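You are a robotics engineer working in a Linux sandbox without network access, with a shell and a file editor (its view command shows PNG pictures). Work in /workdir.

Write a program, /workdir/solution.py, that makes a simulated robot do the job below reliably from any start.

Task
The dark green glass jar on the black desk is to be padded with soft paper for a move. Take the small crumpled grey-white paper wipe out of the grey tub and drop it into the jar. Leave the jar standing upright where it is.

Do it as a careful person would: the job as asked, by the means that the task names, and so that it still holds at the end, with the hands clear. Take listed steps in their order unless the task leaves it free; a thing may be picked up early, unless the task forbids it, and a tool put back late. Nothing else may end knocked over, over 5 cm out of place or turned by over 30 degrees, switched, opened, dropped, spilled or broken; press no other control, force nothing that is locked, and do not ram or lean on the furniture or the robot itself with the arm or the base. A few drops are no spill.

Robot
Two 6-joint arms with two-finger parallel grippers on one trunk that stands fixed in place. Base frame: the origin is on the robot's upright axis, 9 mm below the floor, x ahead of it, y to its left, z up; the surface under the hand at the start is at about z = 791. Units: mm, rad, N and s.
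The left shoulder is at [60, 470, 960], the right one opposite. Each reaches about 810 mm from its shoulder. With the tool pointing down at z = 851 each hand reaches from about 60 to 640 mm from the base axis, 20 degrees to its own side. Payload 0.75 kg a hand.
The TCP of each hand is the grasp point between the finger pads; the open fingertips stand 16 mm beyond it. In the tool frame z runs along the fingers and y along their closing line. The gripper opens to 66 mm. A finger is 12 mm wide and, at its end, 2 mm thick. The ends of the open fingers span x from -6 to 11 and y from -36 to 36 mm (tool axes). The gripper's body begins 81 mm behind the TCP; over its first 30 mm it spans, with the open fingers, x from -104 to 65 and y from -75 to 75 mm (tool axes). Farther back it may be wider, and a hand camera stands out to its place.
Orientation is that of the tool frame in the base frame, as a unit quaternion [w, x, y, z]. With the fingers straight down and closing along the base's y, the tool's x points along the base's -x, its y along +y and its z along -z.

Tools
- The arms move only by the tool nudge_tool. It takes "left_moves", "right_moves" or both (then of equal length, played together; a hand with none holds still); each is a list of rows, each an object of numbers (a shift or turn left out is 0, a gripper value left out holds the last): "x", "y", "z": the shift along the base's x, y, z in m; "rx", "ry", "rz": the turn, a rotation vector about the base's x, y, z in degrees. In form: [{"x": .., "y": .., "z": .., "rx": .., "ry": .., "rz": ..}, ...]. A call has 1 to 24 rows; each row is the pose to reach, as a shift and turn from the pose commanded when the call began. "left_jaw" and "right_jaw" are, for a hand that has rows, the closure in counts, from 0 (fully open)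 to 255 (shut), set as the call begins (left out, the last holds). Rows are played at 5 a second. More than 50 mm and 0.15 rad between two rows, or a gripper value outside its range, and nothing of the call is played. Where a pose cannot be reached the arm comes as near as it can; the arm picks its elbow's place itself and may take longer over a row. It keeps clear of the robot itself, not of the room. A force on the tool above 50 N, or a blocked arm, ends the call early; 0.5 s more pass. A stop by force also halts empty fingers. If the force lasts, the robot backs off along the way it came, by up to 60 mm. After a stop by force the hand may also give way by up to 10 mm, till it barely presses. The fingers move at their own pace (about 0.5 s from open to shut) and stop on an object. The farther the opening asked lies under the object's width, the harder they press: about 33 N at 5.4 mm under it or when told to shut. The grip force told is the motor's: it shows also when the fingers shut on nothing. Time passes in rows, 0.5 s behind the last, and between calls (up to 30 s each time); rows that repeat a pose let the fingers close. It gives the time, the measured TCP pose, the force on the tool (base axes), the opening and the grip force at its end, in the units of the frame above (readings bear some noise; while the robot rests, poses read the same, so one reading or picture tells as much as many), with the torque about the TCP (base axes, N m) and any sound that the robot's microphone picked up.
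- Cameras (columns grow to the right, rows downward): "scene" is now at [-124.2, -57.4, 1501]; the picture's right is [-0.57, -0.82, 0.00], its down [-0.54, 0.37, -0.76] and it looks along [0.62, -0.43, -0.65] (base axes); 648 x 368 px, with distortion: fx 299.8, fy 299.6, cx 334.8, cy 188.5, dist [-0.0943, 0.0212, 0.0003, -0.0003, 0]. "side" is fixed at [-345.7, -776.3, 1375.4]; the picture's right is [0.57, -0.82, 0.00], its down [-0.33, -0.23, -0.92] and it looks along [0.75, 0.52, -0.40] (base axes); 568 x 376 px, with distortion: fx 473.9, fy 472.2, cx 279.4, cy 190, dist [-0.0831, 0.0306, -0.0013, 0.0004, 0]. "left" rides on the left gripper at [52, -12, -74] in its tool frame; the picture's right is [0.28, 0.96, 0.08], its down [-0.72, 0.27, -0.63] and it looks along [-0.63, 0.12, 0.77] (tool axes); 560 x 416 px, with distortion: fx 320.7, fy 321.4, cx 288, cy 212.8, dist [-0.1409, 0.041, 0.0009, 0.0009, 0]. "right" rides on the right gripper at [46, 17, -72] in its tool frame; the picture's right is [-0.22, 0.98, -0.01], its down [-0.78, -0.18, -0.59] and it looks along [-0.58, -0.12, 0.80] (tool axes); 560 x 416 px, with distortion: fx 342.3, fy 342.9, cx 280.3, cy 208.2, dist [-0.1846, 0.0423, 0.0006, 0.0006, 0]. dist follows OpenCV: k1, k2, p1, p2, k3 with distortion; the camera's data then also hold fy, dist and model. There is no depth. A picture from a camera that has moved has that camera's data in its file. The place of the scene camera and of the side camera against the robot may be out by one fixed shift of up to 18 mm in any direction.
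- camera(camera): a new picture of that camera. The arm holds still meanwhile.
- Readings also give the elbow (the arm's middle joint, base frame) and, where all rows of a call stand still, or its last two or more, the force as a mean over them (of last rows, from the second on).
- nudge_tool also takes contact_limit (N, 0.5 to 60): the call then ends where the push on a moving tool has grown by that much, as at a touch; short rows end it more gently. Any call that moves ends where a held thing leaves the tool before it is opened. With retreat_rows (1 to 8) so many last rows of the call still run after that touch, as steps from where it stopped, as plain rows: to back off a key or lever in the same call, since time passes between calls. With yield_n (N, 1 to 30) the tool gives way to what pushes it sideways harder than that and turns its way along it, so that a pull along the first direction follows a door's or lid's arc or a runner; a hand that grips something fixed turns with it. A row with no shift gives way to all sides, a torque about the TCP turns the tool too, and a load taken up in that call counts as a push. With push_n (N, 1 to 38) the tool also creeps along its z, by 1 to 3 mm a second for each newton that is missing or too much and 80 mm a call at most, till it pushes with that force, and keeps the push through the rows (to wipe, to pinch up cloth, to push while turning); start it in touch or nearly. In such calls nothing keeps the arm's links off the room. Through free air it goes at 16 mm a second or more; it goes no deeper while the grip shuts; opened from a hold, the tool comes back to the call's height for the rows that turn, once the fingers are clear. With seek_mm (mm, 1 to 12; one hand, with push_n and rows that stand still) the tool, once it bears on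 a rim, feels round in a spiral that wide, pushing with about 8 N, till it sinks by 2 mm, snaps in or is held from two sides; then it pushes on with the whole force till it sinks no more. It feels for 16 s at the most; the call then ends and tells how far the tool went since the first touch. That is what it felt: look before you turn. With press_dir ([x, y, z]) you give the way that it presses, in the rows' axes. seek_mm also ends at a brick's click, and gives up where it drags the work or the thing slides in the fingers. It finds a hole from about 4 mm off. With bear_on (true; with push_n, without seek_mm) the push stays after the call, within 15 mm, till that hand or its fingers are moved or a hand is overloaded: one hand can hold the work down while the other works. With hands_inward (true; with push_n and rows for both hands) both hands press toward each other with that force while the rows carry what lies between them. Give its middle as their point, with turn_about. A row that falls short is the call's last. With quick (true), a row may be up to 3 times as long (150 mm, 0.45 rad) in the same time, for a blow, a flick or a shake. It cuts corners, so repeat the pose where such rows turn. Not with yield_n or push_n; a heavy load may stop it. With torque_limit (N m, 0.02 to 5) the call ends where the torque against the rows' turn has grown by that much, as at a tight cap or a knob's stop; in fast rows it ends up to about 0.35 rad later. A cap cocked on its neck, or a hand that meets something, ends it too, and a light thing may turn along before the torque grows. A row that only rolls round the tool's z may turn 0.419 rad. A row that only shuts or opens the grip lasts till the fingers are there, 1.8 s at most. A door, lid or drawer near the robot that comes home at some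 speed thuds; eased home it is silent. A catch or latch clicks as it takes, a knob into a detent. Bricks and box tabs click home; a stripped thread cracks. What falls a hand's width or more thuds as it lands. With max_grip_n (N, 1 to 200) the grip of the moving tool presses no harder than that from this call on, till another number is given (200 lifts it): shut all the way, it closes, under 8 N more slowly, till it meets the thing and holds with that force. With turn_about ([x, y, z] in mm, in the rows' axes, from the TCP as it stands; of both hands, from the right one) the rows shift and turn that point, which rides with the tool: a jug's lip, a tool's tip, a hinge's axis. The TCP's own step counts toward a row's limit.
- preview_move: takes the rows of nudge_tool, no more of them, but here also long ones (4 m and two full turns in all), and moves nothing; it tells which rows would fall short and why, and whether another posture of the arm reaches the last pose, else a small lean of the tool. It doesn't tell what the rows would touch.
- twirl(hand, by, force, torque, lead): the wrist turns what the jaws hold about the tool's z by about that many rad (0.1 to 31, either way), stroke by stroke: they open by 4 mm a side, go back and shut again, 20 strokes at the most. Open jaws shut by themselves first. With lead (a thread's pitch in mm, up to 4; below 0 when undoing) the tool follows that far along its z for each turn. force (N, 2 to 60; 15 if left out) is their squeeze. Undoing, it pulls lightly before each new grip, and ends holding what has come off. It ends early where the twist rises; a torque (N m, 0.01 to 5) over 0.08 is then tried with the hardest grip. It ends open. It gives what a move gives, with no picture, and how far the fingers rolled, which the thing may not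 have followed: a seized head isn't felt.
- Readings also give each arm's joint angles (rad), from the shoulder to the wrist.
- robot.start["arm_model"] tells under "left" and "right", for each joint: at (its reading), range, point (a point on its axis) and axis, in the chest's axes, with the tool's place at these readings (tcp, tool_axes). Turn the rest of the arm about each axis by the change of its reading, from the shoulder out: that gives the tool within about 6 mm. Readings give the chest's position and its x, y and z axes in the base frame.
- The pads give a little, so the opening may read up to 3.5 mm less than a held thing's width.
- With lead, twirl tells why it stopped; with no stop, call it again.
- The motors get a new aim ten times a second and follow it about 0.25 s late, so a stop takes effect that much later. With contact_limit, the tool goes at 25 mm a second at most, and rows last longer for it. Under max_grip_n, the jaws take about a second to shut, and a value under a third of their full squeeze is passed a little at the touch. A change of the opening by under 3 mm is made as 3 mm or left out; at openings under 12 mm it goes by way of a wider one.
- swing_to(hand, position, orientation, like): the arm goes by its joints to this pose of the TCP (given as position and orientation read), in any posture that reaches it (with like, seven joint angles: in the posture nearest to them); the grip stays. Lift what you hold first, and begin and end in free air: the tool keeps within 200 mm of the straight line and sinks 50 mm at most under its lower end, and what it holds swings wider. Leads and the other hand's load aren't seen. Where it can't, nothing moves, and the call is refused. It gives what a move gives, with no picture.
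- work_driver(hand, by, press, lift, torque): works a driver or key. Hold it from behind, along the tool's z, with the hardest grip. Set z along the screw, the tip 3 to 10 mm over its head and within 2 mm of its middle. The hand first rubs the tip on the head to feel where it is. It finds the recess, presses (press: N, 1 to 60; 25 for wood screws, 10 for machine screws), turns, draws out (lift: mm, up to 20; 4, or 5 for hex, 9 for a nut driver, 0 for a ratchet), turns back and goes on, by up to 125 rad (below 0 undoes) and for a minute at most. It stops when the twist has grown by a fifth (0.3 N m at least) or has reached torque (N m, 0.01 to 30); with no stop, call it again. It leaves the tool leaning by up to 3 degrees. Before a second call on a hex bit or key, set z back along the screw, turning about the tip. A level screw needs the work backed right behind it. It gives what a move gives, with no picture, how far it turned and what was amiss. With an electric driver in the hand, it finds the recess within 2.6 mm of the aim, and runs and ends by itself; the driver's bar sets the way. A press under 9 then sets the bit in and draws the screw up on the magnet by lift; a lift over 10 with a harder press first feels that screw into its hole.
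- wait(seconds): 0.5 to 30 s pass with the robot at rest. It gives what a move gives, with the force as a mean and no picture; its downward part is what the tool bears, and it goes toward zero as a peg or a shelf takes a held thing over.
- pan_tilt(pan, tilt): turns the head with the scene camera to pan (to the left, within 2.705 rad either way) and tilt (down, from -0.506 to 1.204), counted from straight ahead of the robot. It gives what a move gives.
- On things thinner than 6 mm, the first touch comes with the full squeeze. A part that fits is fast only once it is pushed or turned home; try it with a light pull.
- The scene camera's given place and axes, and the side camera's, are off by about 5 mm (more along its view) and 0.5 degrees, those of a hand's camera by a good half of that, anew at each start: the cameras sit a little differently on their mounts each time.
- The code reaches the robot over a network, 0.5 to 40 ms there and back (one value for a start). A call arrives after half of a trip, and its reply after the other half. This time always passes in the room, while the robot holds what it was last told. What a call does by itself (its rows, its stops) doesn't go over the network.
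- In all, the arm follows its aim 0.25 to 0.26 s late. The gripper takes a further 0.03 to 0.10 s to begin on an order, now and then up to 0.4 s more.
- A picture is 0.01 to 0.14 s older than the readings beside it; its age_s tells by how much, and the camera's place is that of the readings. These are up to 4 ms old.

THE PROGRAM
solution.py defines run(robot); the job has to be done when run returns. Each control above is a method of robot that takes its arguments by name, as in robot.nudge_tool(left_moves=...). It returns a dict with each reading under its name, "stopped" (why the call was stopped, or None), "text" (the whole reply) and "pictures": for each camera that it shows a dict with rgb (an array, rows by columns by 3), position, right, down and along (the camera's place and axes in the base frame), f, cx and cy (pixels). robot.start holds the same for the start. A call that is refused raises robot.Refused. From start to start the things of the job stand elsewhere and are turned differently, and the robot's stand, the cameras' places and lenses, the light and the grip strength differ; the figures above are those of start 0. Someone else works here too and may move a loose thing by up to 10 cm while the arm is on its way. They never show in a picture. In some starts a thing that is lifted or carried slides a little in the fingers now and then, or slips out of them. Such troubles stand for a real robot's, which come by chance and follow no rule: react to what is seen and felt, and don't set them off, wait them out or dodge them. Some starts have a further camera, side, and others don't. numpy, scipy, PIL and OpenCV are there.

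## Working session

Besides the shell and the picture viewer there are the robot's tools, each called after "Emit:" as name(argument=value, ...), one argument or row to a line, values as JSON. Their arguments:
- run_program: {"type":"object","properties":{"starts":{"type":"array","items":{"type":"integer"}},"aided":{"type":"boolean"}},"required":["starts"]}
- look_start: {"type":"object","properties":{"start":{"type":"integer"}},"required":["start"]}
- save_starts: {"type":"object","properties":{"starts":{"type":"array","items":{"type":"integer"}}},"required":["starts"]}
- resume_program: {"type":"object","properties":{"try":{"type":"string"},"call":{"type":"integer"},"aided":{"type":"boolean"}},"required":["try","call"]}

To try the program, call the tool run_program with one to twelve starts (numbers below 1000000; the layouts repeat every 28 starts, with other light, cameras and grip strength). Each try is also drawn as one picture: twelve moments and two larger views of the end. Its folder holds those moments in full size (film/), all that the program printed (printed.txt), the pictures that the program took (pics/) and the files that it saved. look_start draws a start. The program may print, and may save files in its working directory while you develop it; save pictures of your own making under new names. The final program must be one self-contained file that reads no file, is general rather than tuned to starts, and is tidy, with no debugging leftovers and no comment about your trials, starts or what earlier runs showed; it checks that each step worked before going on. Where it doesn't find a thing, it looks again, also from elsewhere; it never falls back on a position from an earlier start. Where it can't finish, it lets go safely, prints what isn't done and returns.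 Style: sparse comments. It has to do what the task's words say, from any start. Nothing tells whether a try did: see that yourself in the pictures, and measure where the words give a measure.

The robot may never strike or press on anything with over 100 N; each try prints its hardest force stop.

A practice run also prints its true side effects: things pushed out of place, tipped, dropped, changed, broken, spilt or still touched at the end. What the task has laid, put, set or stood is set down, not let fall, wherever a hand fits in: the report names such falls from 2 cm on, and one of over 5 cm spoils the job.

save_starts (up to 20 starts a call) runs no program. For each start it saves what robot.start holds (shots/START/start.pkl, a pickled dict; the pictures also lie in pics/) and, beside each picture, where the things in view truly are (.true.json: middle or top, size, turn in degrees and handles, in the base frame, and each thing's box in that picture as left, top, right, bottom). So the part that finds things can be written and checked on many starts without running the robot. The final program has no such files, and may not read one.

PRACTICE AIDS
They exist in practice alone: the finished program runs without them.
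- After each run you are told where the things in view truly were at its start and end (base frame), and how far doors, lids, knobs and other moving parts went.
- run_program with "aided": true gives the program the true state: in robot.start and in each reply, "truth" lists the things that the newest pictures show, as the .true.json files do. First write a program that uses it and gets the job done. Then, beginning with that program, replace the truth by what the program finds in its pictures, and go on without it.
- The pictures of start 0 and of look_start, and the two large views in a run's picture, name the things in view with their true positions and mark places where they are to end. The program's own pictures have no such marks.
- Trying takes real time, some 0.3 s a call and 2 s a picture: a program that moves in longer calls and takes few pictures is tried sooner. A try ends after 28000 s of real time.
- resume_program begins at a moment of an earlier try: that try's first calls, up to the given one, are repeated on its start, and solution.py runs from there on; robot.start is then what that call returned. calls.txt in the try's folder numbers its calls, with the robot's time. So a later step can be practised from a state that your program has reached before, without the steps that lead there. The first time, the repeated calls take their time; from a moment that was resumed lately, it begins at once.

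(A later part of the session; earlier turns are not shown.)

Emit:
run_program(
  starts=[0,1,16,19],
  aided=true,
)

```text
start 0: the program ran to its end; ended at 29 s after 38 calls; force stops 0; side effects: none; picture: runs/003_start0/film.png
truly, at the start (base frame, mm): crumpled wipe middle [377.0, -635.0, 806.0]; pen jar middle [700.0, -565.0, 854.0], turned 37.0 degrees; grey parts tub middle [343.0, -645.0, 837.0], turned -130.0 degrees; set list middle [603.0, -359.0, 791.0], its own corners [[548.0, -183.0, 791.0], [418.0, -362.0, 793.0], [658.0, -536.0, 791.0], [787.0, -356.0, 791.0]], 100% lying open; coiled data cable middle [558.0, -564.0, 793.0]
truly, at the end (base frame, mm): crumpled wipe middle [698.0, -565.0, 815.0]; pen jar middle [700.0, -565.0, 854.0], turned 37.0 degrees; coiled data cable middle [558.0, -564.0, 793.0]; drinking glass middle [840.0, -493.0, 859.0], turned -121.0 degrees; set list middle [603.0, -359.0, 791.0], its own corners [[548.0, -183.0, 791.0], [418.0, -362.0, 793.0], [658.0, -536.0, 791.0], [787.0, -356.0, 791.0]], 100% lying open; modular synth power switch middle [925.0, -399.0, 1173.0], turned to -0.0 degrees (shut 0.0, open 50.0); grey parts tub middle [343.0, -645.0, 837.0], turned -130.0 degrees; synthesizer volume knob middle [847.0, -261.0, 952.0], turned to 0.0 degrees (shut 0.0, open 270.0); synthesizer high a sharp key middle [775.0, -227.0, 910.0], turned to -0.0 degrees (shut 0.0, open 4.0); synthesizer tempo knob middle [895.0, -291.0, 996.0], turned to 0.0 degrees (shut 0.0, open 270.0); synthesizer high b key middle [732.0, -207.0, 900.0], turned to -0.0 degrees (shut 0.0, open 4.0); modular synth pan knob middle [982.0, -465.0, 1168.0], turned to 135.0 degrees (shut 0.0, open 270.0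); orange patch cable source plug middle [916.0, -313.0, 1176.0], turned -130.0 degrees; synthesizer high g sharp key middle [791.0, -207.0, 910.0], turned to -0.0 degrees (shut 0.0, open 4.0); synthesizer high a key middle [748.0, -188.0, 900.0], turned to -0.0 degrees (shut 0.0, open 4.0); synthesizer high f sharp key middle [807.0, -188.0, 910.0], turned to -0.0 degrees (shut 0.0, open 4.0)
truly, parts that move: synthesizer high b key turns from 0 (shut) to 4 (open) degrees: -0 at the start, -0 to -0 on the way, -0 at the end; synthesizer high a sharp key turns from 0 (shut) to 4 (open) degrees: -0 at the start, -0 to -0 on the way, -0 at the end; synthesizer volume knob turns from 0 (shut) to 270 (open) degrees: 0 at the start, 0 to 0 on the way, 0 at the end; synthesizer high a key turns from 0 (shut) to 4 (open) degrees: -0 at the start, -0 to -0 on the way, -0 at the end; modular synth power switch turns from 0 (shut) to 50 (open) degrees: -0 at the start, -0 to -0 on the way, -0 at the end; synthesizer high g sharp key turns from 0 (shut) to 4 (open) degrees: -0 at the start, -0 to -0 on the way, -0 at the end; synthesizer tempo knob turns from 0 (shut) to 270 (open) degrees: 0 at the start, 0 to 0 on the way, 0 at the end; synthesizer power switch turns from 0 (shut) to 50 (open) degrees: -0 at the start, -0 to -0 on the way, -0 at the end
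8. ] err [-5.  -1.2  2.7] [ 0.1 -0.6 -0.3] None [-14.6, 1.2, -3.8] 6.4 18.6 [] 19.5
j right [532.0, -540.0, 1032.0] [700.0, -565.0, 854.0]
move right [ 591.2 -548.8 1038. ] err [ 2.5 -0.3  0.5] [-0.3 -0.7  0.2] None [-17.4, 1.9, -6.6] 6.4 18.3 [] 20.7
j right [599.0, -548.0, 1030.0] [700.0, -565.0, 854.0]
move right [ 630.8 -554.7  988. ] err [-0.1  1.6 -0.9] [-0.1  0.8  0.1] None [-18.7, 2.3, -2.3] 6.4 18.6 [] 21.8
j right [636.0, -551.0, 978.0] [700.0, -565.0, 854.0]
move right [ 680.2 -562.1  978. ] err [ 0.9  1.2 -0.6] [ 0.1 -0.3  0.1] None [-23.8, 3.7, -4.1] 6.4 18.7 [] 22.7
j right [687.0, -558.0, 969.0] [700.0, -565.0, 854.0]
move right [ 700. -565.  948.] err [-2.4 -0.1 -0.8] [0.1 0.1 0.2] None [-23.3, 4.0, -1.0] 6.4 18.2 [] 24.1
move right [ 700. -565.  948.] err [ 1.6 -1.4  1.2] [ 0.1 -0.3 -0.3] None [-27.5, 2.9, -3.8] 6.4 18.6 [] 24.9
j right [707.0, -564.0, 941.0] [700.0, -565.0, 854.0]
scene scene [707.0, -564.0, 941.0] [700.0, -565.0, 854.0]
move right [ 701.6 -566.4  949.2] err [ 0.3 -0.4  0.2] [-0.1  0.1 -0.1] None [-19.2, 2.5, -1.6] 51.0 0.0 [] 26.4
drop right [698.0, -566.0, 815.0] [700.0, -565.0, 854.0]
move right [ 680.2 -562.1  988. ] err [  5.   -1.8 -23.9] [0.3 1.4 0.1] None [25.8, -4.2, 0.2] 65.8 0.0 [] 27.4
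after right [698.0, -565.0, 815.0] [700.0, -565.0, 854.0]
move right [ 601.1 -550.3 1048. ] err [ 3.9  1.8 11.3] [-0.  -0.4  0. ] None [20.4, -5.0, 3.4] 65.8 0.1 [] 28.7
after right [698.0, -565.0, 815.0] [700.0, -565.0, 854.0]
scene scene [698.0, -565.0, 815.0] [700.0, -565.0, 854.0]
dict_keys(['stopped', 'text', 'taken', 'truth', 'pictures']) time: 26.4
left_position: [396.8, 470.0, 1122.4]
left_orientation: [-0.006, 0.002, 1.0, 0.001]
left_contact_force: [7.6, -1.1, 7.0]
left_mean force: [7.32, -0.46, 7.83]
left_torque: [0.13, 0.47, 0.03]
left_opening: 66.1
left_grip_force: 0.1
left_joint angles: [0.002, -0.047, 0.0, 1.417, -0.002, 1.784, -0.003]
left_elbow: [105.0, 470.0, 1261.9]
right_position: [701.9, -566.8, 949.4]
right_orientation: [0.301, 0.074, 0.95, -0.023]
right_contact_force: [-19.2, 2.5, -1.6]
right_mean force: [-20.58, 2.72, -2.17]
right_torque: [0.04, -0.24, -0.01]
right_opening: 51.0
right_grip_force: 0.0
right_joint angles: [-0.15, 0.689, 0.0, 1.018, 0.0, 0.82, 0.003]
right_elbow: [294.0, -505.0, 1153.1]
right joints allow a turn about the tool's z of: [2.967, -2.967]
chest position: [-0.1, -0.0, 959.8]
chest axes: [[1.0, 0.0, 0.0], [0.0, 1.0, 0.0], [0.0, 0.0, 1.0]]
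head pan, tilt: [-0.606, 0.712]
heard: thud

start 1: the program ran to its end; ended at 32 s after 39 calls; force stops 0; side effects: none; picture: runs/003_start1/film.png
truly, at the start (base frame, mm): crumpled wipe middle [373.0, -122.0, 773.0]; pen jar middle [547.0, 150.0, 821.0], turned -102.0 degrees; grey parts tub middle [357.0, -152.0, 802.0], turned -84.0 degrees; set list middle [335.0, 226.0, 759.0], its own corners [[174.0, 308.0, 758.0], [211.0, 94.0, 760.0], [497.0, 143.0, 759.0], [460.0, 357.0, 759.0]], 100% lying open; coiled data cable middle [487.0, 55.0, 760.0]; synthesizer high b key middle [318.0, 421.0, 866.0], turned to -0.0 degrees (shut 0.0, open 4.0); computer mouse middle [331.0, -426.0, 777.0], turned -35.0 degrees; synthesizer high a sharp key middle [361.0, 437.0, 875.0], turned to -0.0 degrees (shut 0.0, open 4.0); synthesizer high a key middle [316.0, 445.0, 866.0], turned to -0.0 degrees (shut 0.0, open 4.0); note block middle [555.0, -366.0, 800.0], turned -67.0 degrees; synthesizer power switch middle [481.0, 438.0, 957.0], turned to -0.0 degrees (shut 0.0, open 50.0); synthesizer high g sharp key middle [359.0, 462.0, 875.0], turned to -0.0 degrees (shut 0.0, open 4.0); synthesizer high g key middle [313.0, 470.0, 866.0], turned to -0.0 degrees (shut 0.0, open 4.0); synthesizer volume knob middle [435.0, 463.0, 916.0], turned to 0.0 degrees (shut 0.0, open 270.0); synthesizer high f sharp key middle [356.0, 486.0, 875.0], turned to -0.0 degrees (shut 0.0, open 4.0); synthesizer high f key middle [311.0, 494.0, 866.0], turned to -0.0 degrees (shut 0.0, open 4.0)
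truly, at the end (base frame, mm): crumpled wipe middle [543.0, 143.0, 778.0]; pen jar middle [547.0, 150.0, 821.0], turned -102.0 degrees; modular synth power switch middle [585.0, 424.0, 1133.0], turned to -0.0 degrees (shut 0.0, open 50.0); synthesizer tempo knob middle [489.0, 477.0, 960.0], turned to 0.0 degrees (shut 0.0, open 270.0); synthesizer volume knob middle [435.0, 463.0, 916.0], turned to 0.0 degrees (shut 0.0, open 270.0); drinking glass middle [645.0, 301.0, 824.0], turned -125.0 degrees; synthesizer high a sharp key middle [361.0, 437.0, 875.0], turned to -0.0 degrees (shut 0.0, open 4.0); set list middle [335.0, 226.0, 759.0], its own corners [[174.0, 308.0, 758.0], [211.0, 94.0, 760.0], [497.0, 143.0, 759.0], [460.0, 357.0, 759.0]], 100% lying open; orange patch cable source plug middle [519.0, 477.0, 1136.0], turned -84.0 degrees; coiled data cable middle [487.0, 55.0, 760.0]; synthesizer high b key middle [318.0, 421.0, 866.0], turned to -0.0 degrees (shut 0.0, open 4.0); modular synth pan knob middle [670.0, 418.0, 1128.0], turned to 135.0 degrees (shut 0.0, open 270.0); synthesizer high g sharp key middle [359.0, 462.0, 875.0], turned to -0.0 degrees (shut 0.0, open 4.0); computer mouse middle [331.0, -426.0, 777.0], turned -35.0 degrees; synthesizer high a key middle [316.0, 445.0, 866.0], turned to -0.0 degrees (shut 0.0, open 4.0); synthesizer spread knob middle [484.0, 526.0, 960.0], turned to 270.0 degrees (shut 0.0, open 270.0)
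truly, parts that move: synthesizer high b key turns from 0 (shut) to 4 (open) degrees: -0 at the start, -0 to -0 on the way, -0 at the end; synthesizer high a sharp key turns from 0 (shut) to 4 (open) degrees: -0 at the start, -0 to -0 on the way, -0 at the end; synthesizer high a key turns from 0 (shut) to 4 (open) degrees: -0 at the start, -0 to -0 on the way, -0 at the end; synthesizer power switch turns from 0 (shut) to 50 (open) degrees: -0 at the start, -0 to -0 on the way, -0 at the end; synthesizer high g sharp key turns from 0 (shut) to 4 (open) degrees: -0 at the start, -0 to -0 on the way, -0 at the end; synthesizer high g key turns from 0 (shut) to 4 (open) degrees: -0 at the start, -0 to -0 on the way, -0 at the end; synthesizer volume knob turns from 0 (shut) to 270 (open) degrees: 0 at the start, 0 to 0 on the way, 0 at the end; synthesizer high f sharp key turns from 0 (shut) to 4 (open) degrees: -0 at the start, -0 to -0 on the way, -0 at the end
9.0] [547.0, 150.0, 821.0]
35
move left [ 404.9  243.4 1003. ] err [-1.1 -0.7 17.6] [-0.2 -0.7 -0.1] None [10.3, -9.6, 3.3] 5.0 15.8 [] 22.7
j left [400.0, 244.0, 1009.0] [547.0, 150.0, 821.0]
move left [ 455.1  210.4 1003. ] err [-5.   4.6  2.5] [-0.5 -0.6  0.3] None [-11.7, 6.2, -2.2] 5.0 15.9 [] 23.9
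j left [447.0, 216.0, 994.0] [547.0, 150.0, 821.0]
move left [488.5 188.4 953. ] err [1.6 0.4 0.3] [-0.1 -0.1  0. ] None [-12.8, 8.2, -1.8] 5.0 15.8 [] 25.1
j left [487.0, 191.0, 942.0] [547.0, 150.0, 821.0]
move left [530.3 161.  943. ] err [0.6 0.  1.1] [-0.3 -0.   0.1] None [-13.6, 10.8, -2.4] 5.0 15.3 [] 26.1
j left [529.0, 163.0, 932.0] [547.0, 150.0, 821.0]
move left [547. 150. 913.] err [-0.2 -0.1 -1.2] [0.3 0.2 0.2] None [-15.4, 10.8, -0.4] 5.0 16.7 [] 27.5
move left [547. 150. 913.] err [ 0.9 -1.8 -0.1] [-0.  -0.2 -0.1] None [-4.0, 2.9, 2.5] 5.0 15.9 [] 28.2
j left [545.0, 151.0, 901.0] [547.0, 150.0, 821.0]
scene scene [545.0, 151.0, 901.0] [547.0, 150.0, 821.0]
move left [547.9 148.2 912.9] err [-0.2 -0.2  0. ] [-0.2  0.2 -0.1] None [-5.7, 4.2, 2.7] 50.2 0.0 [] 30.0
drop left [543.0, 143.0, 778.0] [547.0, 150.0, 821.0]
move left [530.3 161.  953. ] err [  2.2  -3.2 -17.9] [ 0.6  0.7 -0.4] None [15.1, -11.3, -2.4] 66.0 0.0 [] 30.9
after left [543.0, 143.0, 778.0] [547.0, 150.0, 821.0]
move left [ 463.4  204.9 1013. ] err [ 4.  -2.1  8.7] [ 0.1 -0.2  0.3] None [14.2, -8.4, 0.5] 66.0 0.0 [] 32.3
after left [543.0, 143.0, 778.0] [547.0, 150.0, 821.0]
scene scene [543.0, 143.0, 778.0] [547.0, 150.0, 821.0]
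dict_keys(['stopped', 'text', 'taken', 'truth', 'pictures']) time: 30.0
left_position: [547.7, 148.0, 912.9]
left_orientation: [0.289, 0.274, 0.913, -0.088]
left_contact_force: [-5.7, 4.2, 2.7]
left_mean force: [-5.97, 3.87, 2.28]
left_torque: [0.17, 0.08, -0.03]
left_opening: 50.2
left_grip_force: 0.0
left_joint angles: [0.583, 0.492, 0.0, 1.489, 0.002, 0.546, -0.002]
left_elbow: [222.2, 363.1, 1195.9]
right_position: [251.5, -398.6, 1084.8]
right_orientation: [0.002, -0.174, 0.985, 0.008]
right_contact_force: [10.1, 5.6, 6.2]
right_mean force: [9.35, 4.91, 5.11]
right_torque: [0.15, -0.44, -0.07]
right_opening: 66.0
right_grip_force: 0.0
right_joint angles: [0.342, -0.511, 0.0, 1.969, 0.016, 1.677, -0.007]
right_elbow: [-29.0, -502.0, 1250.8]
left joints allow a turn about the tool's z of: [2.967, -2.967]
chest position: [-0.1, -0.3, 960.1]
chest axes: [[1.0, 0.0, 0.0], [0.0, 1.0, 0.0], [0.0, 0.0, 1.0]]
head pan, tilt: [-0.278, 0.909]
heard: thud

start 16: the program ran to its end; ended at 31 s after 38 calls; force stops 0; side effects: none; picture: runs/003_start16/film.png
truly, at the start (base frame, mm): crumpled wipe middle [589.0, -4.0, 793.0]; pen jar middle [777.0, 317.0, 841.0], turned -13.0 degrees; travel flask middle [635.0, -803.0, 1157.0], turned -85.0 degrees; book middle [368.0, -464.0, 743.0], turned 8.0 degrees; arm lamp light switch middle [663.0, -685.0, 824.0], turned to -0.0 degrees (shut 0.0, open 50.0); set list middle [554.0, 350.0, 779.0], its own corners [[391.0, 435.0, 778.0], [425.0, 217.0, 780.0], [716.0, 264.0, 778.0], [682.0, 482.0, 778.0]], 100% lying open; laptop enter button middle [707.0, -613.0, 835.0], slid to -0.0 (shut 0.0, open 3.0); book middle [362.0, -461.0, 709.0], turned 5.0 degrees; synthesizer high b key middle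 [538.0, 548.0, 887.0], turned to -0.0 degrees (shut 0.0, open 4.0); synthesizer high a key middle [536.0, 573.0, 887.0], turned to -0.0 degrees (shut 0.0, open 4.0); book middle [355.0, -463.0, 676.0], turned 7.0 degrees; synthesizer high a sharp key middle [582.0, 564.0, 897.0], turned to -0.0 degrees (shut 0.0, open 4.0)
truly, at the end (base frame, mm): crumpled wipe middle [772.0, 314.0, 804.0]; pen jar middle [777.0, 317.0, 841.0], turned -13.0 degrees; drinking glass middle [823.0, 406.0, 847.0], turned -41.0 degrees; modular synth power switch middle [809.0, 549.0, 1159.0], turned to -0.0 degrees (shut 0.0, open 50.0); synthesizer volume knob middle [657.0, 590.0, 938.0], turned to 0.0 degrees (shut 0.0, open 270.0); synthesizer high a sharp key middle [582.0, 564.0, 897.0], turned to -0.0 degrees (shut 0.0, open 4.0); set list middle [554.0, 350.0, 779.0], its own corners [[391.0, 435.0, 778.0], [425.0, 217.0, 780.0], [716.0, 264.0, 778.0], [682.0, 482.0, 778.0]], 100% lying open; synthesizer high b key middle [538.0, 548.0, 887.0], turned to -0.0 degrees (shut 0.0, open 4.0); travel flask middle [635.0, -803.0, 1157.0], turned -85.0 degrees; coiled data cable middle [706.0, 175.0, 780.0]; synthesizer high g sharp key middle [580.0, 589.0, 897.0], turned to -0.0 degrees (shut 0.0, open 4.0); synthesizer high a key middle [536.0, 573.0, 887.0], turned to -0.0 degrees (shut 0.0, open 4.0); synthesizer high f sharp key middle [578.0, 614.0, 897.0], turned to -0.0 degrees (shut 0.0, open 4.0); synthesizer release knob middle [651.0, 655.0, 938.0], turned to 0.0 degrees (shut 0.0, open 270.0); synthesizer high g key middle [534.0, 598.0, 887.0], turned to -0.0 degrees (shut 0.0, open 4.0); synthesizer high f key middle [531.0, 623.0, 887.0], turned to -0.0 degrees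 (shut 0.0, open 4.0)
truly, parts that move: arm lamp light switch turns from 0 (shut) to 50 (open) degrees: -0 at the start, -0 to -0 on the way, -0 at the end; laptop enter button slides from 0 (shut) to 3 (open) mm: -0 at the start, -0 to -0 on the way, -0 at the end; synthesizer high b key turns from 0 (shut) to 4 (open) degrees: -0 at the start, -0 to -0 on the way, -0 at the end; synthesizer high a key turns from 0 (shut) to 4 (open) degrees: -0 at the start, -0 to -0 on the way, -0 at the end; synthesizer high a sharp key turns from 0 (shut) to 4 (open) degrees: -0 at the start, -0 to -0 on the way, -0 at the end; synthesizer volume knob turns from 0 (shut) to 270 (open) degrees: 0 at the start, 0 to 0 on the way, 0 at the end; synthesizer high g sharp key turns from 0 (shut) to 4 (open) degrees: -0 at the start, -0 to -0 on the way, -0 at the end; synthesizer high g key turns from 0 (shut) to 4 (open) degrees: -0 at the start, -0 to -0 on the way, -0 at the end
973.0] [777.0, 317.0, 841.0]
50
move left [ 610.7  352.5 1024. ] err [ 0.1 -2.5 13.3] [-0.3 -0.7 -0.3] None [20.2, -3.6, 2.2] 3.4 15.3 [] 20.1
j left [607.0, 349.0, 1026.0] [777.0, 317.0, 841.0]
move left [ 669.4  340.  1024. ] err [-6.4  0.8 13.4] [-0.2 -1.6  0.1] None [-19.7, 4.6, -6.5] 3.4 15.4 [] 21.3
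j left [659.0, 340.0, 1026.0] [777.0, 317.0, 841.0]
move left [708.5 331.6 974. ] err [-1.   0.6 -0.8] [-0.1  0.4 -0.2] None [-22.9, 4.2, -3.6] 3.4 14.9 [] 22.5
j left [704.0, 331.0, 961.0] [777.0, 317.0, 841.0]
move left [757.4 321.2 964. ] err [ 2.3  1.  -0.8] [-0.1  0.2  0.3] None [-31.3, 6.5, -4.4] 3.4 15.2 [] 23.4
j left [755.0, 321.0, 951.0] [777.0, 317.0, 841.0]
move left [777. 317. 934.] err [-0.8  0.3 -1.6] [-0.   0.  -0.1] None [-35.4, 6.6, -2.2] 3.4 14.8 [] 24.8
move left [777. 317. 934.] err [0.9 0.  1.3] [-0.2 -0.3 -0.2] None [-37.0, 7.3, -2.5] 3.4 15.3 [] 25.5
j left [773.0, 316.0, 923.0] [777.0, 317.0, 841.0]
scene scene [773.0, 316.0, 923.0] [777.0, 317.0, 841.0]
move left [777.9 317.  935.3] err [-0.5  0.8 -0.5] [0.4 0.2 0. ] None [-22.3, 4.9, -2.7] 50.8 0.0 [] 28.1
drop left [772.0, 314.0, 804.0] [777.0, 317.0, 841.0]
move left [757.4 321.2 974. ] err [  4.7  -0.5 -24.8] [ 0.2  1.5 -0.1] None [34.5, -7.8, -1.7] 65.7 0.0 [] 29.1
after left [772.0, 314.0, 804.0] [777.0, 317.0, 841.0]
move left [ 679.2  337.9 1034. ] err [ 4.2 -1.   8.9] [ 0.  -0.6  0.2] None [23.9, -4.8, 2.7] 65.7 0.1 [] 30.5
after left [772.0, 314.0, 804.0] [777.0, 317.0, 841.0]
scene scene [772.0, 314.0, 804.0] [777.0, 317.0, 841.0]
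dict_keys(['stopped', 'text', 'taken', 'truth', 'pictures']) time: 28.1
left_position: [777.4, 317.8, 934.8]
left_orientation: [0.421, 0.097, 0.901, -0.043]
left_contact_force: [-22.3, 4.9, -2.7]
left_mean force: [-8.63, 1.86, -1.31]
left_torque: [-0.02, -0.32, 0.0]
left_opening: 50.8
left_grip_force: 0.0
left_joint angles: [0.209, 0.967, 0.0, 0.665, 0.0, 0.637, -0.007]
left_elbow: [335.2, 412.1, 1081.0]
right_position: [377.0, -651.9, 1075.3]
right_orientation: [-0.016, 0.001, 1.0, 0.01]
right_contact_force: [0.6, 0.1, 0.4]
right_mean force: [0.75, 0.26, 1.26]
right_torque: [0.01, 0.19, -0.03]
right_opening: 66.1
right_grip_force: 0.0
right_joint angles: [-0.522, 0.047, 0.0, 1.464, 0.002, 1.669, -0.522]
right_elbow: [124.0, -507.0, 1257.0]
left joints allow a turn about the tool's z of: [2.967, -2.967]
chest position: [0.1, 0.1, 960.0]
chest axes: [[1.0, 0.0, 0.0], [0.0, 1.0, 0.0], [0.0, 0.0, 1.0]]
head pan, tilt: [0.168, 0.597]
heard: thud

start 19: the program ran to its end; ended at 35 s after 39 calls; force stops 5, the hardest at 72 N; side effects: none; picture: runs/003_start19/film.png
truly, at the start (base frame, mm): crumpled wipe middle [360.0, -192.0, 725.0]; pen jar middle [567.0, 155.0, 767.0], turned -164.0 degrees; synthesizer high b key middle [398.0, 320.0, 809.0], turned to -0.0 degrees (shut 0.0, open 4.0); synthesizer high a sharp key middle [441.0, 328.0, 818.0], turned to -0.0 degrees (shut 0.0, open 4.0); grey parts tub middle [343.0, -215.0, 757.0], turned -94.0 degrees; set list middle [383.0, 137.0, 709.0], its own corners [[248.0, 239.0, 708.0], [248.0, 36.0, 710.0], [519.0, 36.0, 709.0], [519.0, 239.0, 709.0]], 100% lying open; synthesizer high a key middle [400.0, 343.0, 809.0], turned to -0.0 degrees (shut 0.0, open 4.0); orange patch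 cable source plug middle [592.0, 340.0, 1062.0], turned -94.0 degrees; synthesizer volume knob middle [513.0, 341.0, 856.0], turned to 0.0 degrees (shut 0.0, open 270.0); synthesizer high g sharp key middle [442.0, 351.0, 818.0], turned to -0.0 degrees (shut 0.0, open 4.0); synthesizer high g key middle [402.0, 366.0, 809.0], turned to -0.0 degrees (shut 0.0, open 4.0); synthesizer tempo knob middle [565.0, 345.0, 897.0], turned to 0.0 degrees (shut 0.0, open 270.0); synthesizer high f sharp key middle [444.0, 374.0, 818.0], turned to -0.0 degrees (shut 0.0, open 4.0); synthesizer high f key middle [403.0, 389.0, 809.0], turned to -0.0 degrees (shut 0.0, open 4.0); synthesizer high e key middle [405.0, 412.0, 809.0], turned to -0.0 degrees (shut 0.0, open 4.0); synthesizer release knob middle [517.0, 401.0, 856.0], turned to 0.0 degrees (shut 0.0, open 270.0)
truly, at the end (base frame, mm): crumpled wipe middle [506.0, 195.0, 724.0]; pen jar middle [567.0, 155.0, 767.0], turned -164.0 degrees; synthesizer volume knob middle [513.0, 341.0, 856.0], turned to 0.0 degrees (shut 0.0, open 270.0); synthesizer tempo knob middle [565.0, 345.0, 897.0], turned to 0.0 degrees (shut 0.0, open 270.0); synthesizer high a sharp key middle [441.0, 328.0, 818.0], turned to -0.0 degrees (shut 0.0, open 4.0); synthesizer high b key middle [398.0, 320.0, 809.0], turned to -0.0 degrees (shut 0.0, open 4.0); synthesizer high g sharp key middle [442.0, 351.0, 818.0], turned to -0.0 degrees (shut 0.0, open 4.0); synthesizer high a key middle [400.0, 343.0, 809.0], turned to -0.0 degrees (shut 0.0, open 4.0); synthesizer spread knob middle [568.0, 390.0, 897.0], turned to 270.0 degrees (shut 0.0, open 270.0); orange patch cable source plug middle [592.0, 340.0, 1062.0], turned -94.0 degrees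; synthesizer high f sharp key middle [444.0, 374.0, 818.0], turned to -0.0 degrees (shut 0.0, open 4.0); synthesizer release knob middle [517.0, 401.0, 856.0], turned to 0.0 degrees (shut 0.0, open 270.0); synthesizer high g key middle [402.0, 366.0, 809.0], turned to -0.0 degrees (shut 0.0, open 4.0); synthesizer high f key middle [403.0, 389.0, 809.0], turned to -0.0 degrees (shut 0.0, open 4.0); synthesizer high d sharp key middle [447.0, 420.0, 818.0], turned to -0.0 degrees (shut 0.0, open 4.0); synthesizer sustain knob middle [571.0, 436.0, 897.0], turned to 135.0 degrees (shut 0.0, open 270.0)
truly, parts that move: synthesizer high b key turns from 0 (shut) to 4 (open) degrees: -0 at the start, -0 to -0 on the way, -0 at the end; synthesizer high a sharp key turns from 0 (shut) to 4 (open) degrees: -0 at the start, -0 to -0 on the way, -0 at the end; synthesizer high a key turns from 0 (shut) to 4 (open) degrees: -0 at the start, -0 to -0 on the way, -0 at the end; synthesizer volume knob turns from 0 (shut) to 270 (open) degrees: 0 at the start, 0 to 0 on the way, 0 at the end; synthesizer high g sharp key turns from 0 (shut) to 4 (open) degrees: -0 at the start, -0 to -0 on the way, -0 at the end; synthesizer high g key turns from 0 (shut) to 4 (open) degrees: -0 at the start, -0 to -0 on the way, -0 at the end; synthesizer tempo knob turns from 0 (shut) to 270 (open) degrees: 0 at the start, 0 to 0 on the way, 0 at the end; synthesizer high f sharp key turns from 0 (shut) to 4 (open) degrees: -0 at the start, -0 to -0 on the way, -0 at the end
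eadings are from after the stop); the commanded pose is now the measured one [4.6, -5.3, 3.3] 3.6 17.4 [] 28.2
j left [506.0, 186.0, 896.0] [567.0, 155.0, 767.0]
move left [567. 155. 855.] err [-56.8  27.4  59. ] [-8.   5.  11.9] stopped in row 4 (left hand): the force on the tool passed its limit at 60 N (the readings are from after the stop); the commanded pose is now the measured one [-10.0, 3.2, 9.8] 3.6 17.2 [] 29.5
move left [567. 155. 855.] err [-55.7  24.3  60.1] [-9.4  5.6 13.2] stopped in row 4 (left hand): the force on the tool passed its limit at 55 N (the readings are from after the stop); the commanded pose is now the measured one [3.8, -4.4, 4.7] 3.6 17.2 [] 30.6
j left [513.0, 176.0, 895.0] [567.0, 155.0, 767.0]
scene scene [513.0, 176.0, 895.0] [567.0, 155.0, 767.0]
move left [511.3 179.3 915.1] err [-1.9 -0.9 -1.4] [ 0.6 -0.2 -1. ] None [-3.1, -1.4, -0.2] 50.8 0.1 [] 32.4
drop left [506.0, 195.0, 724.0] [567.0, 155.0, 767.0]
move left [550.  165.6 895. ] err [-38.7   6.7  11.9] [-8.9  7.5 13.4] stopped in row 3 (left hand): the force on the tool passed its limit at 52 N (the readings are from after the stop); the commanded pose is now the measured one [-3.2, 2.3, 1.6] 65.8 0.1 [] 33.5
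after left [506.0, 195.0, 724.0] [567.0, 155.0, 767.0]
move left [482.1 207.8 955. ] err [  0.5  -2.9 -12.3] [ 0.6  0.9 -1.2] None [13.1, -10.1, -1.5] 65.6 0.1 [] 34.8
after left [506.0, 195.0, 724.0] [567.0, 155.0, 767.0]
scene scene [506.0, 195.0, 724.0] [567.0, 155.0, 767.0]
dict_keys(['stopped', 'text', 'taken', 'truth', 'pictures']) time: 32.4
left_position: [509.4, 178.4, 913.7]
left_orientation: [0.272, 0.136, 0.943, -0.133]
left_contact_force: [-3.1, -1.4, -0.2]
left_mean force: [-0.59, -1.93, 0.68]
left_torque: [-0.24, -0.48, 0.3]
left_opening: 50.8
left_grip_force: 0.1
left_joint angles: [0.569, 0.347, 0.0, 1.73, 0.042, 0.45, 0.25]
left_elbow: [192.7, 385.0, 1221.9]
right_position: [250.7, -399.0, 1083.7]
right_orientation: [-0.002, -0.175, 0.984, 0.006]
right_contact_force: [3.5, 1.8, 3.5]
right_mean force: [3.22, 1.99, 3.28]
right_torque: [-0.12, 0.21, 0.0]
right_opening: 66.0
right_grip_force: 0.1
right_joint angles: [0.344, -0.51, 0.0, 1.97, 0.012, 1.682, -0.009]
right_elbow: [-29.0, -502.1, 1251.1]
left joints allow a turn about the tool's z of: [3.316, -2.793]
chest position: [0.0, 0.0, 959.9]
chest axes: [[1.0, 0.0, 0.0001], [0.0, 1.0, 0.0], [-0.0001, 0.0, 1.0]]
head pan, tilt: [-0.01, 1.031]
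heard: thud
stops so far: 4, the hardest at 72 N
```

View /workdir/runs/003_start19/film.png

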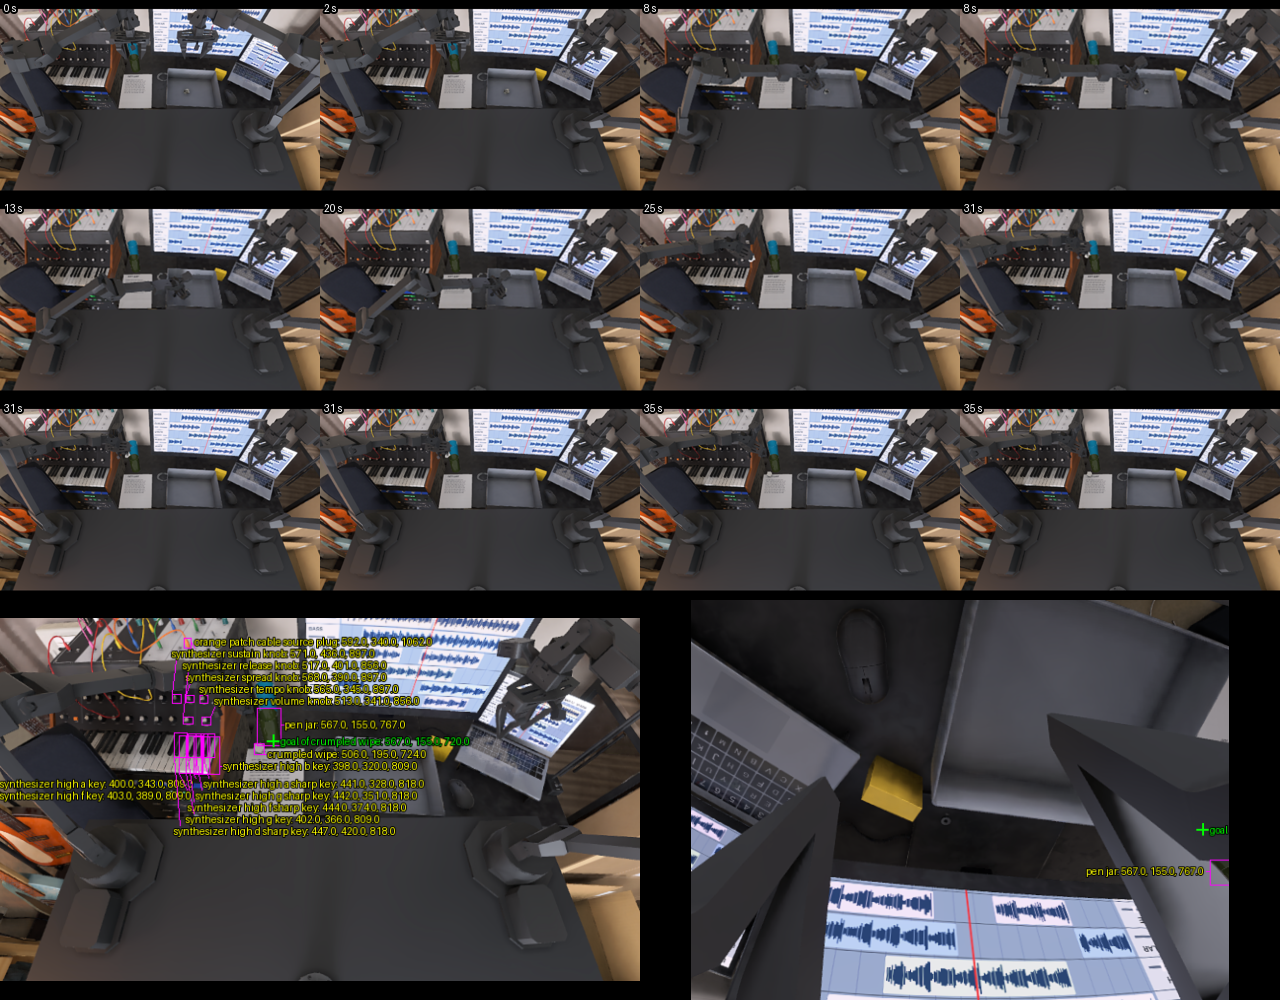

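```bash
cd /workdir; ls runs/003_start19 runs/003_start19/*/ | head -70 | tr '\n' ' '; head -32 runs/003_start19/printed.txt | cut -c1-200; head -22 runs/003_start16/printed.txt | cut -c1-200
cat > mont.py <<'E'
import sys,pickle,cv2,numpy as np,glob
def mont(ims,n,out,w=420,h=312):
    ims=[cv2.resize(i,(w,h),interpolation=cv2.INTER_AREA) for i in ims]
    while len(ims)%n:ims.append(np.zeros_like(ims[0]))
    cv2.imwrite(out,np.vstack([np.hstack(ims[i:i+n]) for i in range(0,len(ims),n)]))
if __name__=='__main__':
    ims=[]
    for f in sorted(glob.glob(sys.argv[1]+'/pics/*.png')):
        if '000_' in f and len(sys.argv)<3:continue
        a=cv2.imread(f);cv2.putText(a,f.split('/')[-1][:-4],(5,20),0,.7,(0,255,255),2);ims.append(a)
    mont(ims,5,'pics/m.png',392,291)
E
python3 mont.py runs/003_start16
```

```text
runs/003_start19: calls.txt film film.png log.pkl pics printed.txt solution.py  runs/003_start19/film/: 00_0s.png 01_2s.png 02_8s.png 03_8s.png 04_13s.png 05_20s.png 06_25s.png 07_31s.png 08_31s.png 09_31s.png 10_35s.png 11_35s.png  runs/003_start19/pics/: 000_left.json 000_left.png 000_right.json 000_right.png 000_scene.json 000_scene.png 000_side.json 000_side.png 002_scene.json 002_scene.png 004_left.json 004_left.png 007_left.json 007_left.png 009_left.json 009_left.png 011_left.json 011_left.png 013_left.json 013_left.png 017_left.json 017_left.png 019_left.json 019_left.png 023_left.json 023_left.png 026_left.json 026_left.png 028_left.json 028_left.png 030_left.json 030_left.png 032_left.json 032_left.png 036_left.json 036_left.png 037_scene.json 037_scene.png 039_left.json 039_left.png 041_left.json 041_left.png 043_left.json 043_left.png 044_scene.json 044_scene.png move right [ 250. -400. 1080.] err [1.6 2.3 3.4] [ 0.6  0.6 -0.1] None [8.9, 3.5, 6.6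] 66.0 0.1 [] 2.4
scene scene [360.0, -192.0, 725.0] [567.0, 155.0, 767.0]
left 47
move left [298.1 -55.4 945. ] err [0.6 4.5 1.8] [-0.3  0.9  0.4] None [-12.4, 28.6, -6.5] 66.0 0.2 [] 5.3
w left [360.0, -192.0, 725.0] [567.0, 155.0, 767.0]
move left [ 331.1 -128.2  875. ] err [-0.5 -1.3  0.4] [ 0.4 -0.1 -0.7] None [2.0, -5.8, 4.9] 66.0 0.0 [] 7.5
w left [360.0, -192.0, 725.0] [567.0, 155.0, 767.0]
move left [ 346.4 -162.   800.7] err [-3.   4.2 -4.2] [0.6 0.3 0.1] None [-9.4, 21.2, 6.4] 66.0 0.1 [] 9.3
w left [360.0, -192.0, 725.0] [567.0, 155.0, 767.0]
move left [ 352.5 -175.3  767. ] err [-0.5 -2.  -0.2] [-0.4 -0.1  0. ] None [-12.0, 24.3, 7.5] 66.0 0.0 [] 10.4
w left [360.0, -192.0, 725.0] [567.0, 155.0, 767.0]
move left [ 355.5 -182.   750.2] err [-0.6 -1.1 -0. ] [-0.3 -0.1 -0.1] None [-13.1, 27.6, 8.7] 66.0 0.1 [] 11.6
w left [360.0, -192.0, 725.0] [567.0, 155.0, 767.0]
move left [ 360.8 -193.9  737.2] err [-3.3  7.3  7.3] [-0.2 -0.2 -0.1] None [-14.4, 27.7, 7.8] 66.0 0.0 [] 12.5
move left [ 360.8 -193.9  737.2] err [-3.3  7.2  7.4] [-0.2 -0.2 -0.1] None [-14.5, 29.1, 9.5] 66.0 0.1 [] 13.2
w left [360.0, -192.0, 725.0] [567.0, 155.0, 767.0]
move left [ 357.5 -186.7  744.6] err [ 0.6 -0.7 -0.2] [ 0.2 -0.  -0.2] None [-9.0, 18.5, 5.7] 3.8 16.8 [] 18.2
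held left [361.0, -192.0, 725.0] [567.0, 155.0, 767.0]
move left [ 351.8 -173.9  787.7] err [ -1.3   5.2 -27. ] [1.8 0.8 0.2] None [12.7, -27.8, -10.5] 3.6 17.1 [] 19.5
move left [ 332.  -130.1  905. ] err [ 3.4 -7.8  5.1] [-0.3 -0.1  0. ] None [10.6, -21.4, -4.6] 3.6 17.1 [] 21.2
held left [339.0, -143.0, 890.0] [567.0, 155.0, 767.0]
35
move left [422.6 244.7 945. ] err [-0.3 -3.5 21.5] [-0.5 -1.  -0.1] None [13.0, -8.8, -2.6] 3.6 16.8 [] 24.6
j left [426.0, 240.0, 947.0] [567.0, 155.0, 767.0]
move left [473.6 213.1 945. ] err [-4.5  4.7  7.2] [-0.5 -0.8  0.4] None [-12.0, 8.6, -2.6] 3.6 16.7 [] 25.7
j left [473.0, 217.0, 932.0] [567.0, 155.0, 767.0]
move left [507.5 191.9 895. ] err [-7.4  0.6 18.7] [-3.5  1.8  4.9] stopped in row 3 (left hand): the force on the tool passed its limit at 54 N (the readings are from after the stop); the commanded p
j left [503.0, 191.0, 894.0] [567.0, 155.0, 767.0]
move left [550.  165.6 885. ] err [-45.9  22.6  31.3] [-5.8  3.9  9.1] stopped in row 3 (left hand): the force on the tool passed its limit at 72 N (the readings are from after the stop); the commande
j left [506.0, 186.0, 896.0] [567.0, 155.0, 767.0]
move left [567. 155. 855.] err [-56.8  27.4  59. ] [-8.   5.  11.9] stopped in row 4 (left hand): the force on the tool passed its limit at 60 N (the readings are from after the stop); the commanded p
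move left [567. 155. 855.] err [-55.7  24.3  60.1] [-9.4  5.6 13.2] stopped in row 4 (left hand): the force on the tool passed its limit at 55 N (the readings are from after the stop); the commanded p
scene scene [589.0, -4.0, 793.0] [777.0, 317.0, 841.0]
left 37
move left [ 477.3   96.1 1013. ] err [-1.   3.4 -1.4] [-0.1  0.8  0.4] None [-22.6, 20.3, -10.8] 66.1 0.0 [] 2.2
w left [589.0, -4.0, 793.0] [777.0, 317.0, 841.0]
move left [536.9  42.7 943. ] err [  0.1  -0.2 -12.1] [ 0.9  0.7 -0.3] None [14.8, -10.6, 2.8] 66.1 0.1 [] 4.0
w left [589.0, -4.0, 793.0] [777.0, 317.0, 841.0]
move left [568.8  14.1 873.9] err [-3.8  1.2  7.2] [-0.5 -0.3 -0.2] None [-20.2, 18.3, 2.1] 66.1 0.1 [] 5.5
w left [589.0, -4.0, 793.0] [777.0, 317.0, 841.0]
move left [577.8   6.  838. ] err [ 0.8 -1.3 -0.3] [-0.3 -0.5  0.2] None [-24.5, 20.5, 1.8] 66.1 0.0 [] 7.0
w left [589.0, -4.0, 793.0] [777.0, 317.0, 841.0]
move left [582.3   2.  820. ] err [-0.8 -0.   0.3] [0.1 0.  0.1] None [-24.9, 22.2, 2.8] 66.1 0.0 [] 7.9
w left [589.0, -4.0, 793.0] [777.0, 317.0, 841.0]
move left [590.8  -5.6 804.8] err [-0.4 -0.4  0.2] [ 0.1 -0.1  0. ] None [-28.2, 24.3, 4.6] 66.1 0.0 [] 9.1
move left [590.8  -5.6 804.8] err [ 0.1 -0.2 -0.8] [-0.2  0.2 -0.5] None [-23.0, 18.9, 3.7] 66.1 0.0 [] 9.8
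w left [589.0, -4.0, 793.0] [777.0, 317.0, 841.0]
move left [590.9  -5.8 804. ] err [1.6 0.1 1.6] [ 0.1 -0.3  0.2] None [-4.0, 3.0, 4.0] 3.8 15.9 [] 14.2
held left [586.0, -5.0, 794.0] [777.0, 317.0, 841.0]
move left [577.3   6.4 858.8] err [ -0.    2.7 -27.1] [1.  1.4 0.2] None [26.9, -22.2, -6.0] 3.4 14.4 [] 15.5
move left [538.7  41.1 984. ] err [ 5.6 -4.2  0.6] [0.4 0.2 0.1] None [7.5, -6.9, -5.4] 3.4 15.3 [] 17.3
held left [537.0, 37.0, 973.0] [777.0, 317.0, 841.0]
50
move left [ 610.7  352.5 1024. ] err [ 0.1 -2.5 13.3] [-0.3 -0.7 -0.3] None [20.2, -3.6, 2.2] 3.4 15.3 [] 20.1
```

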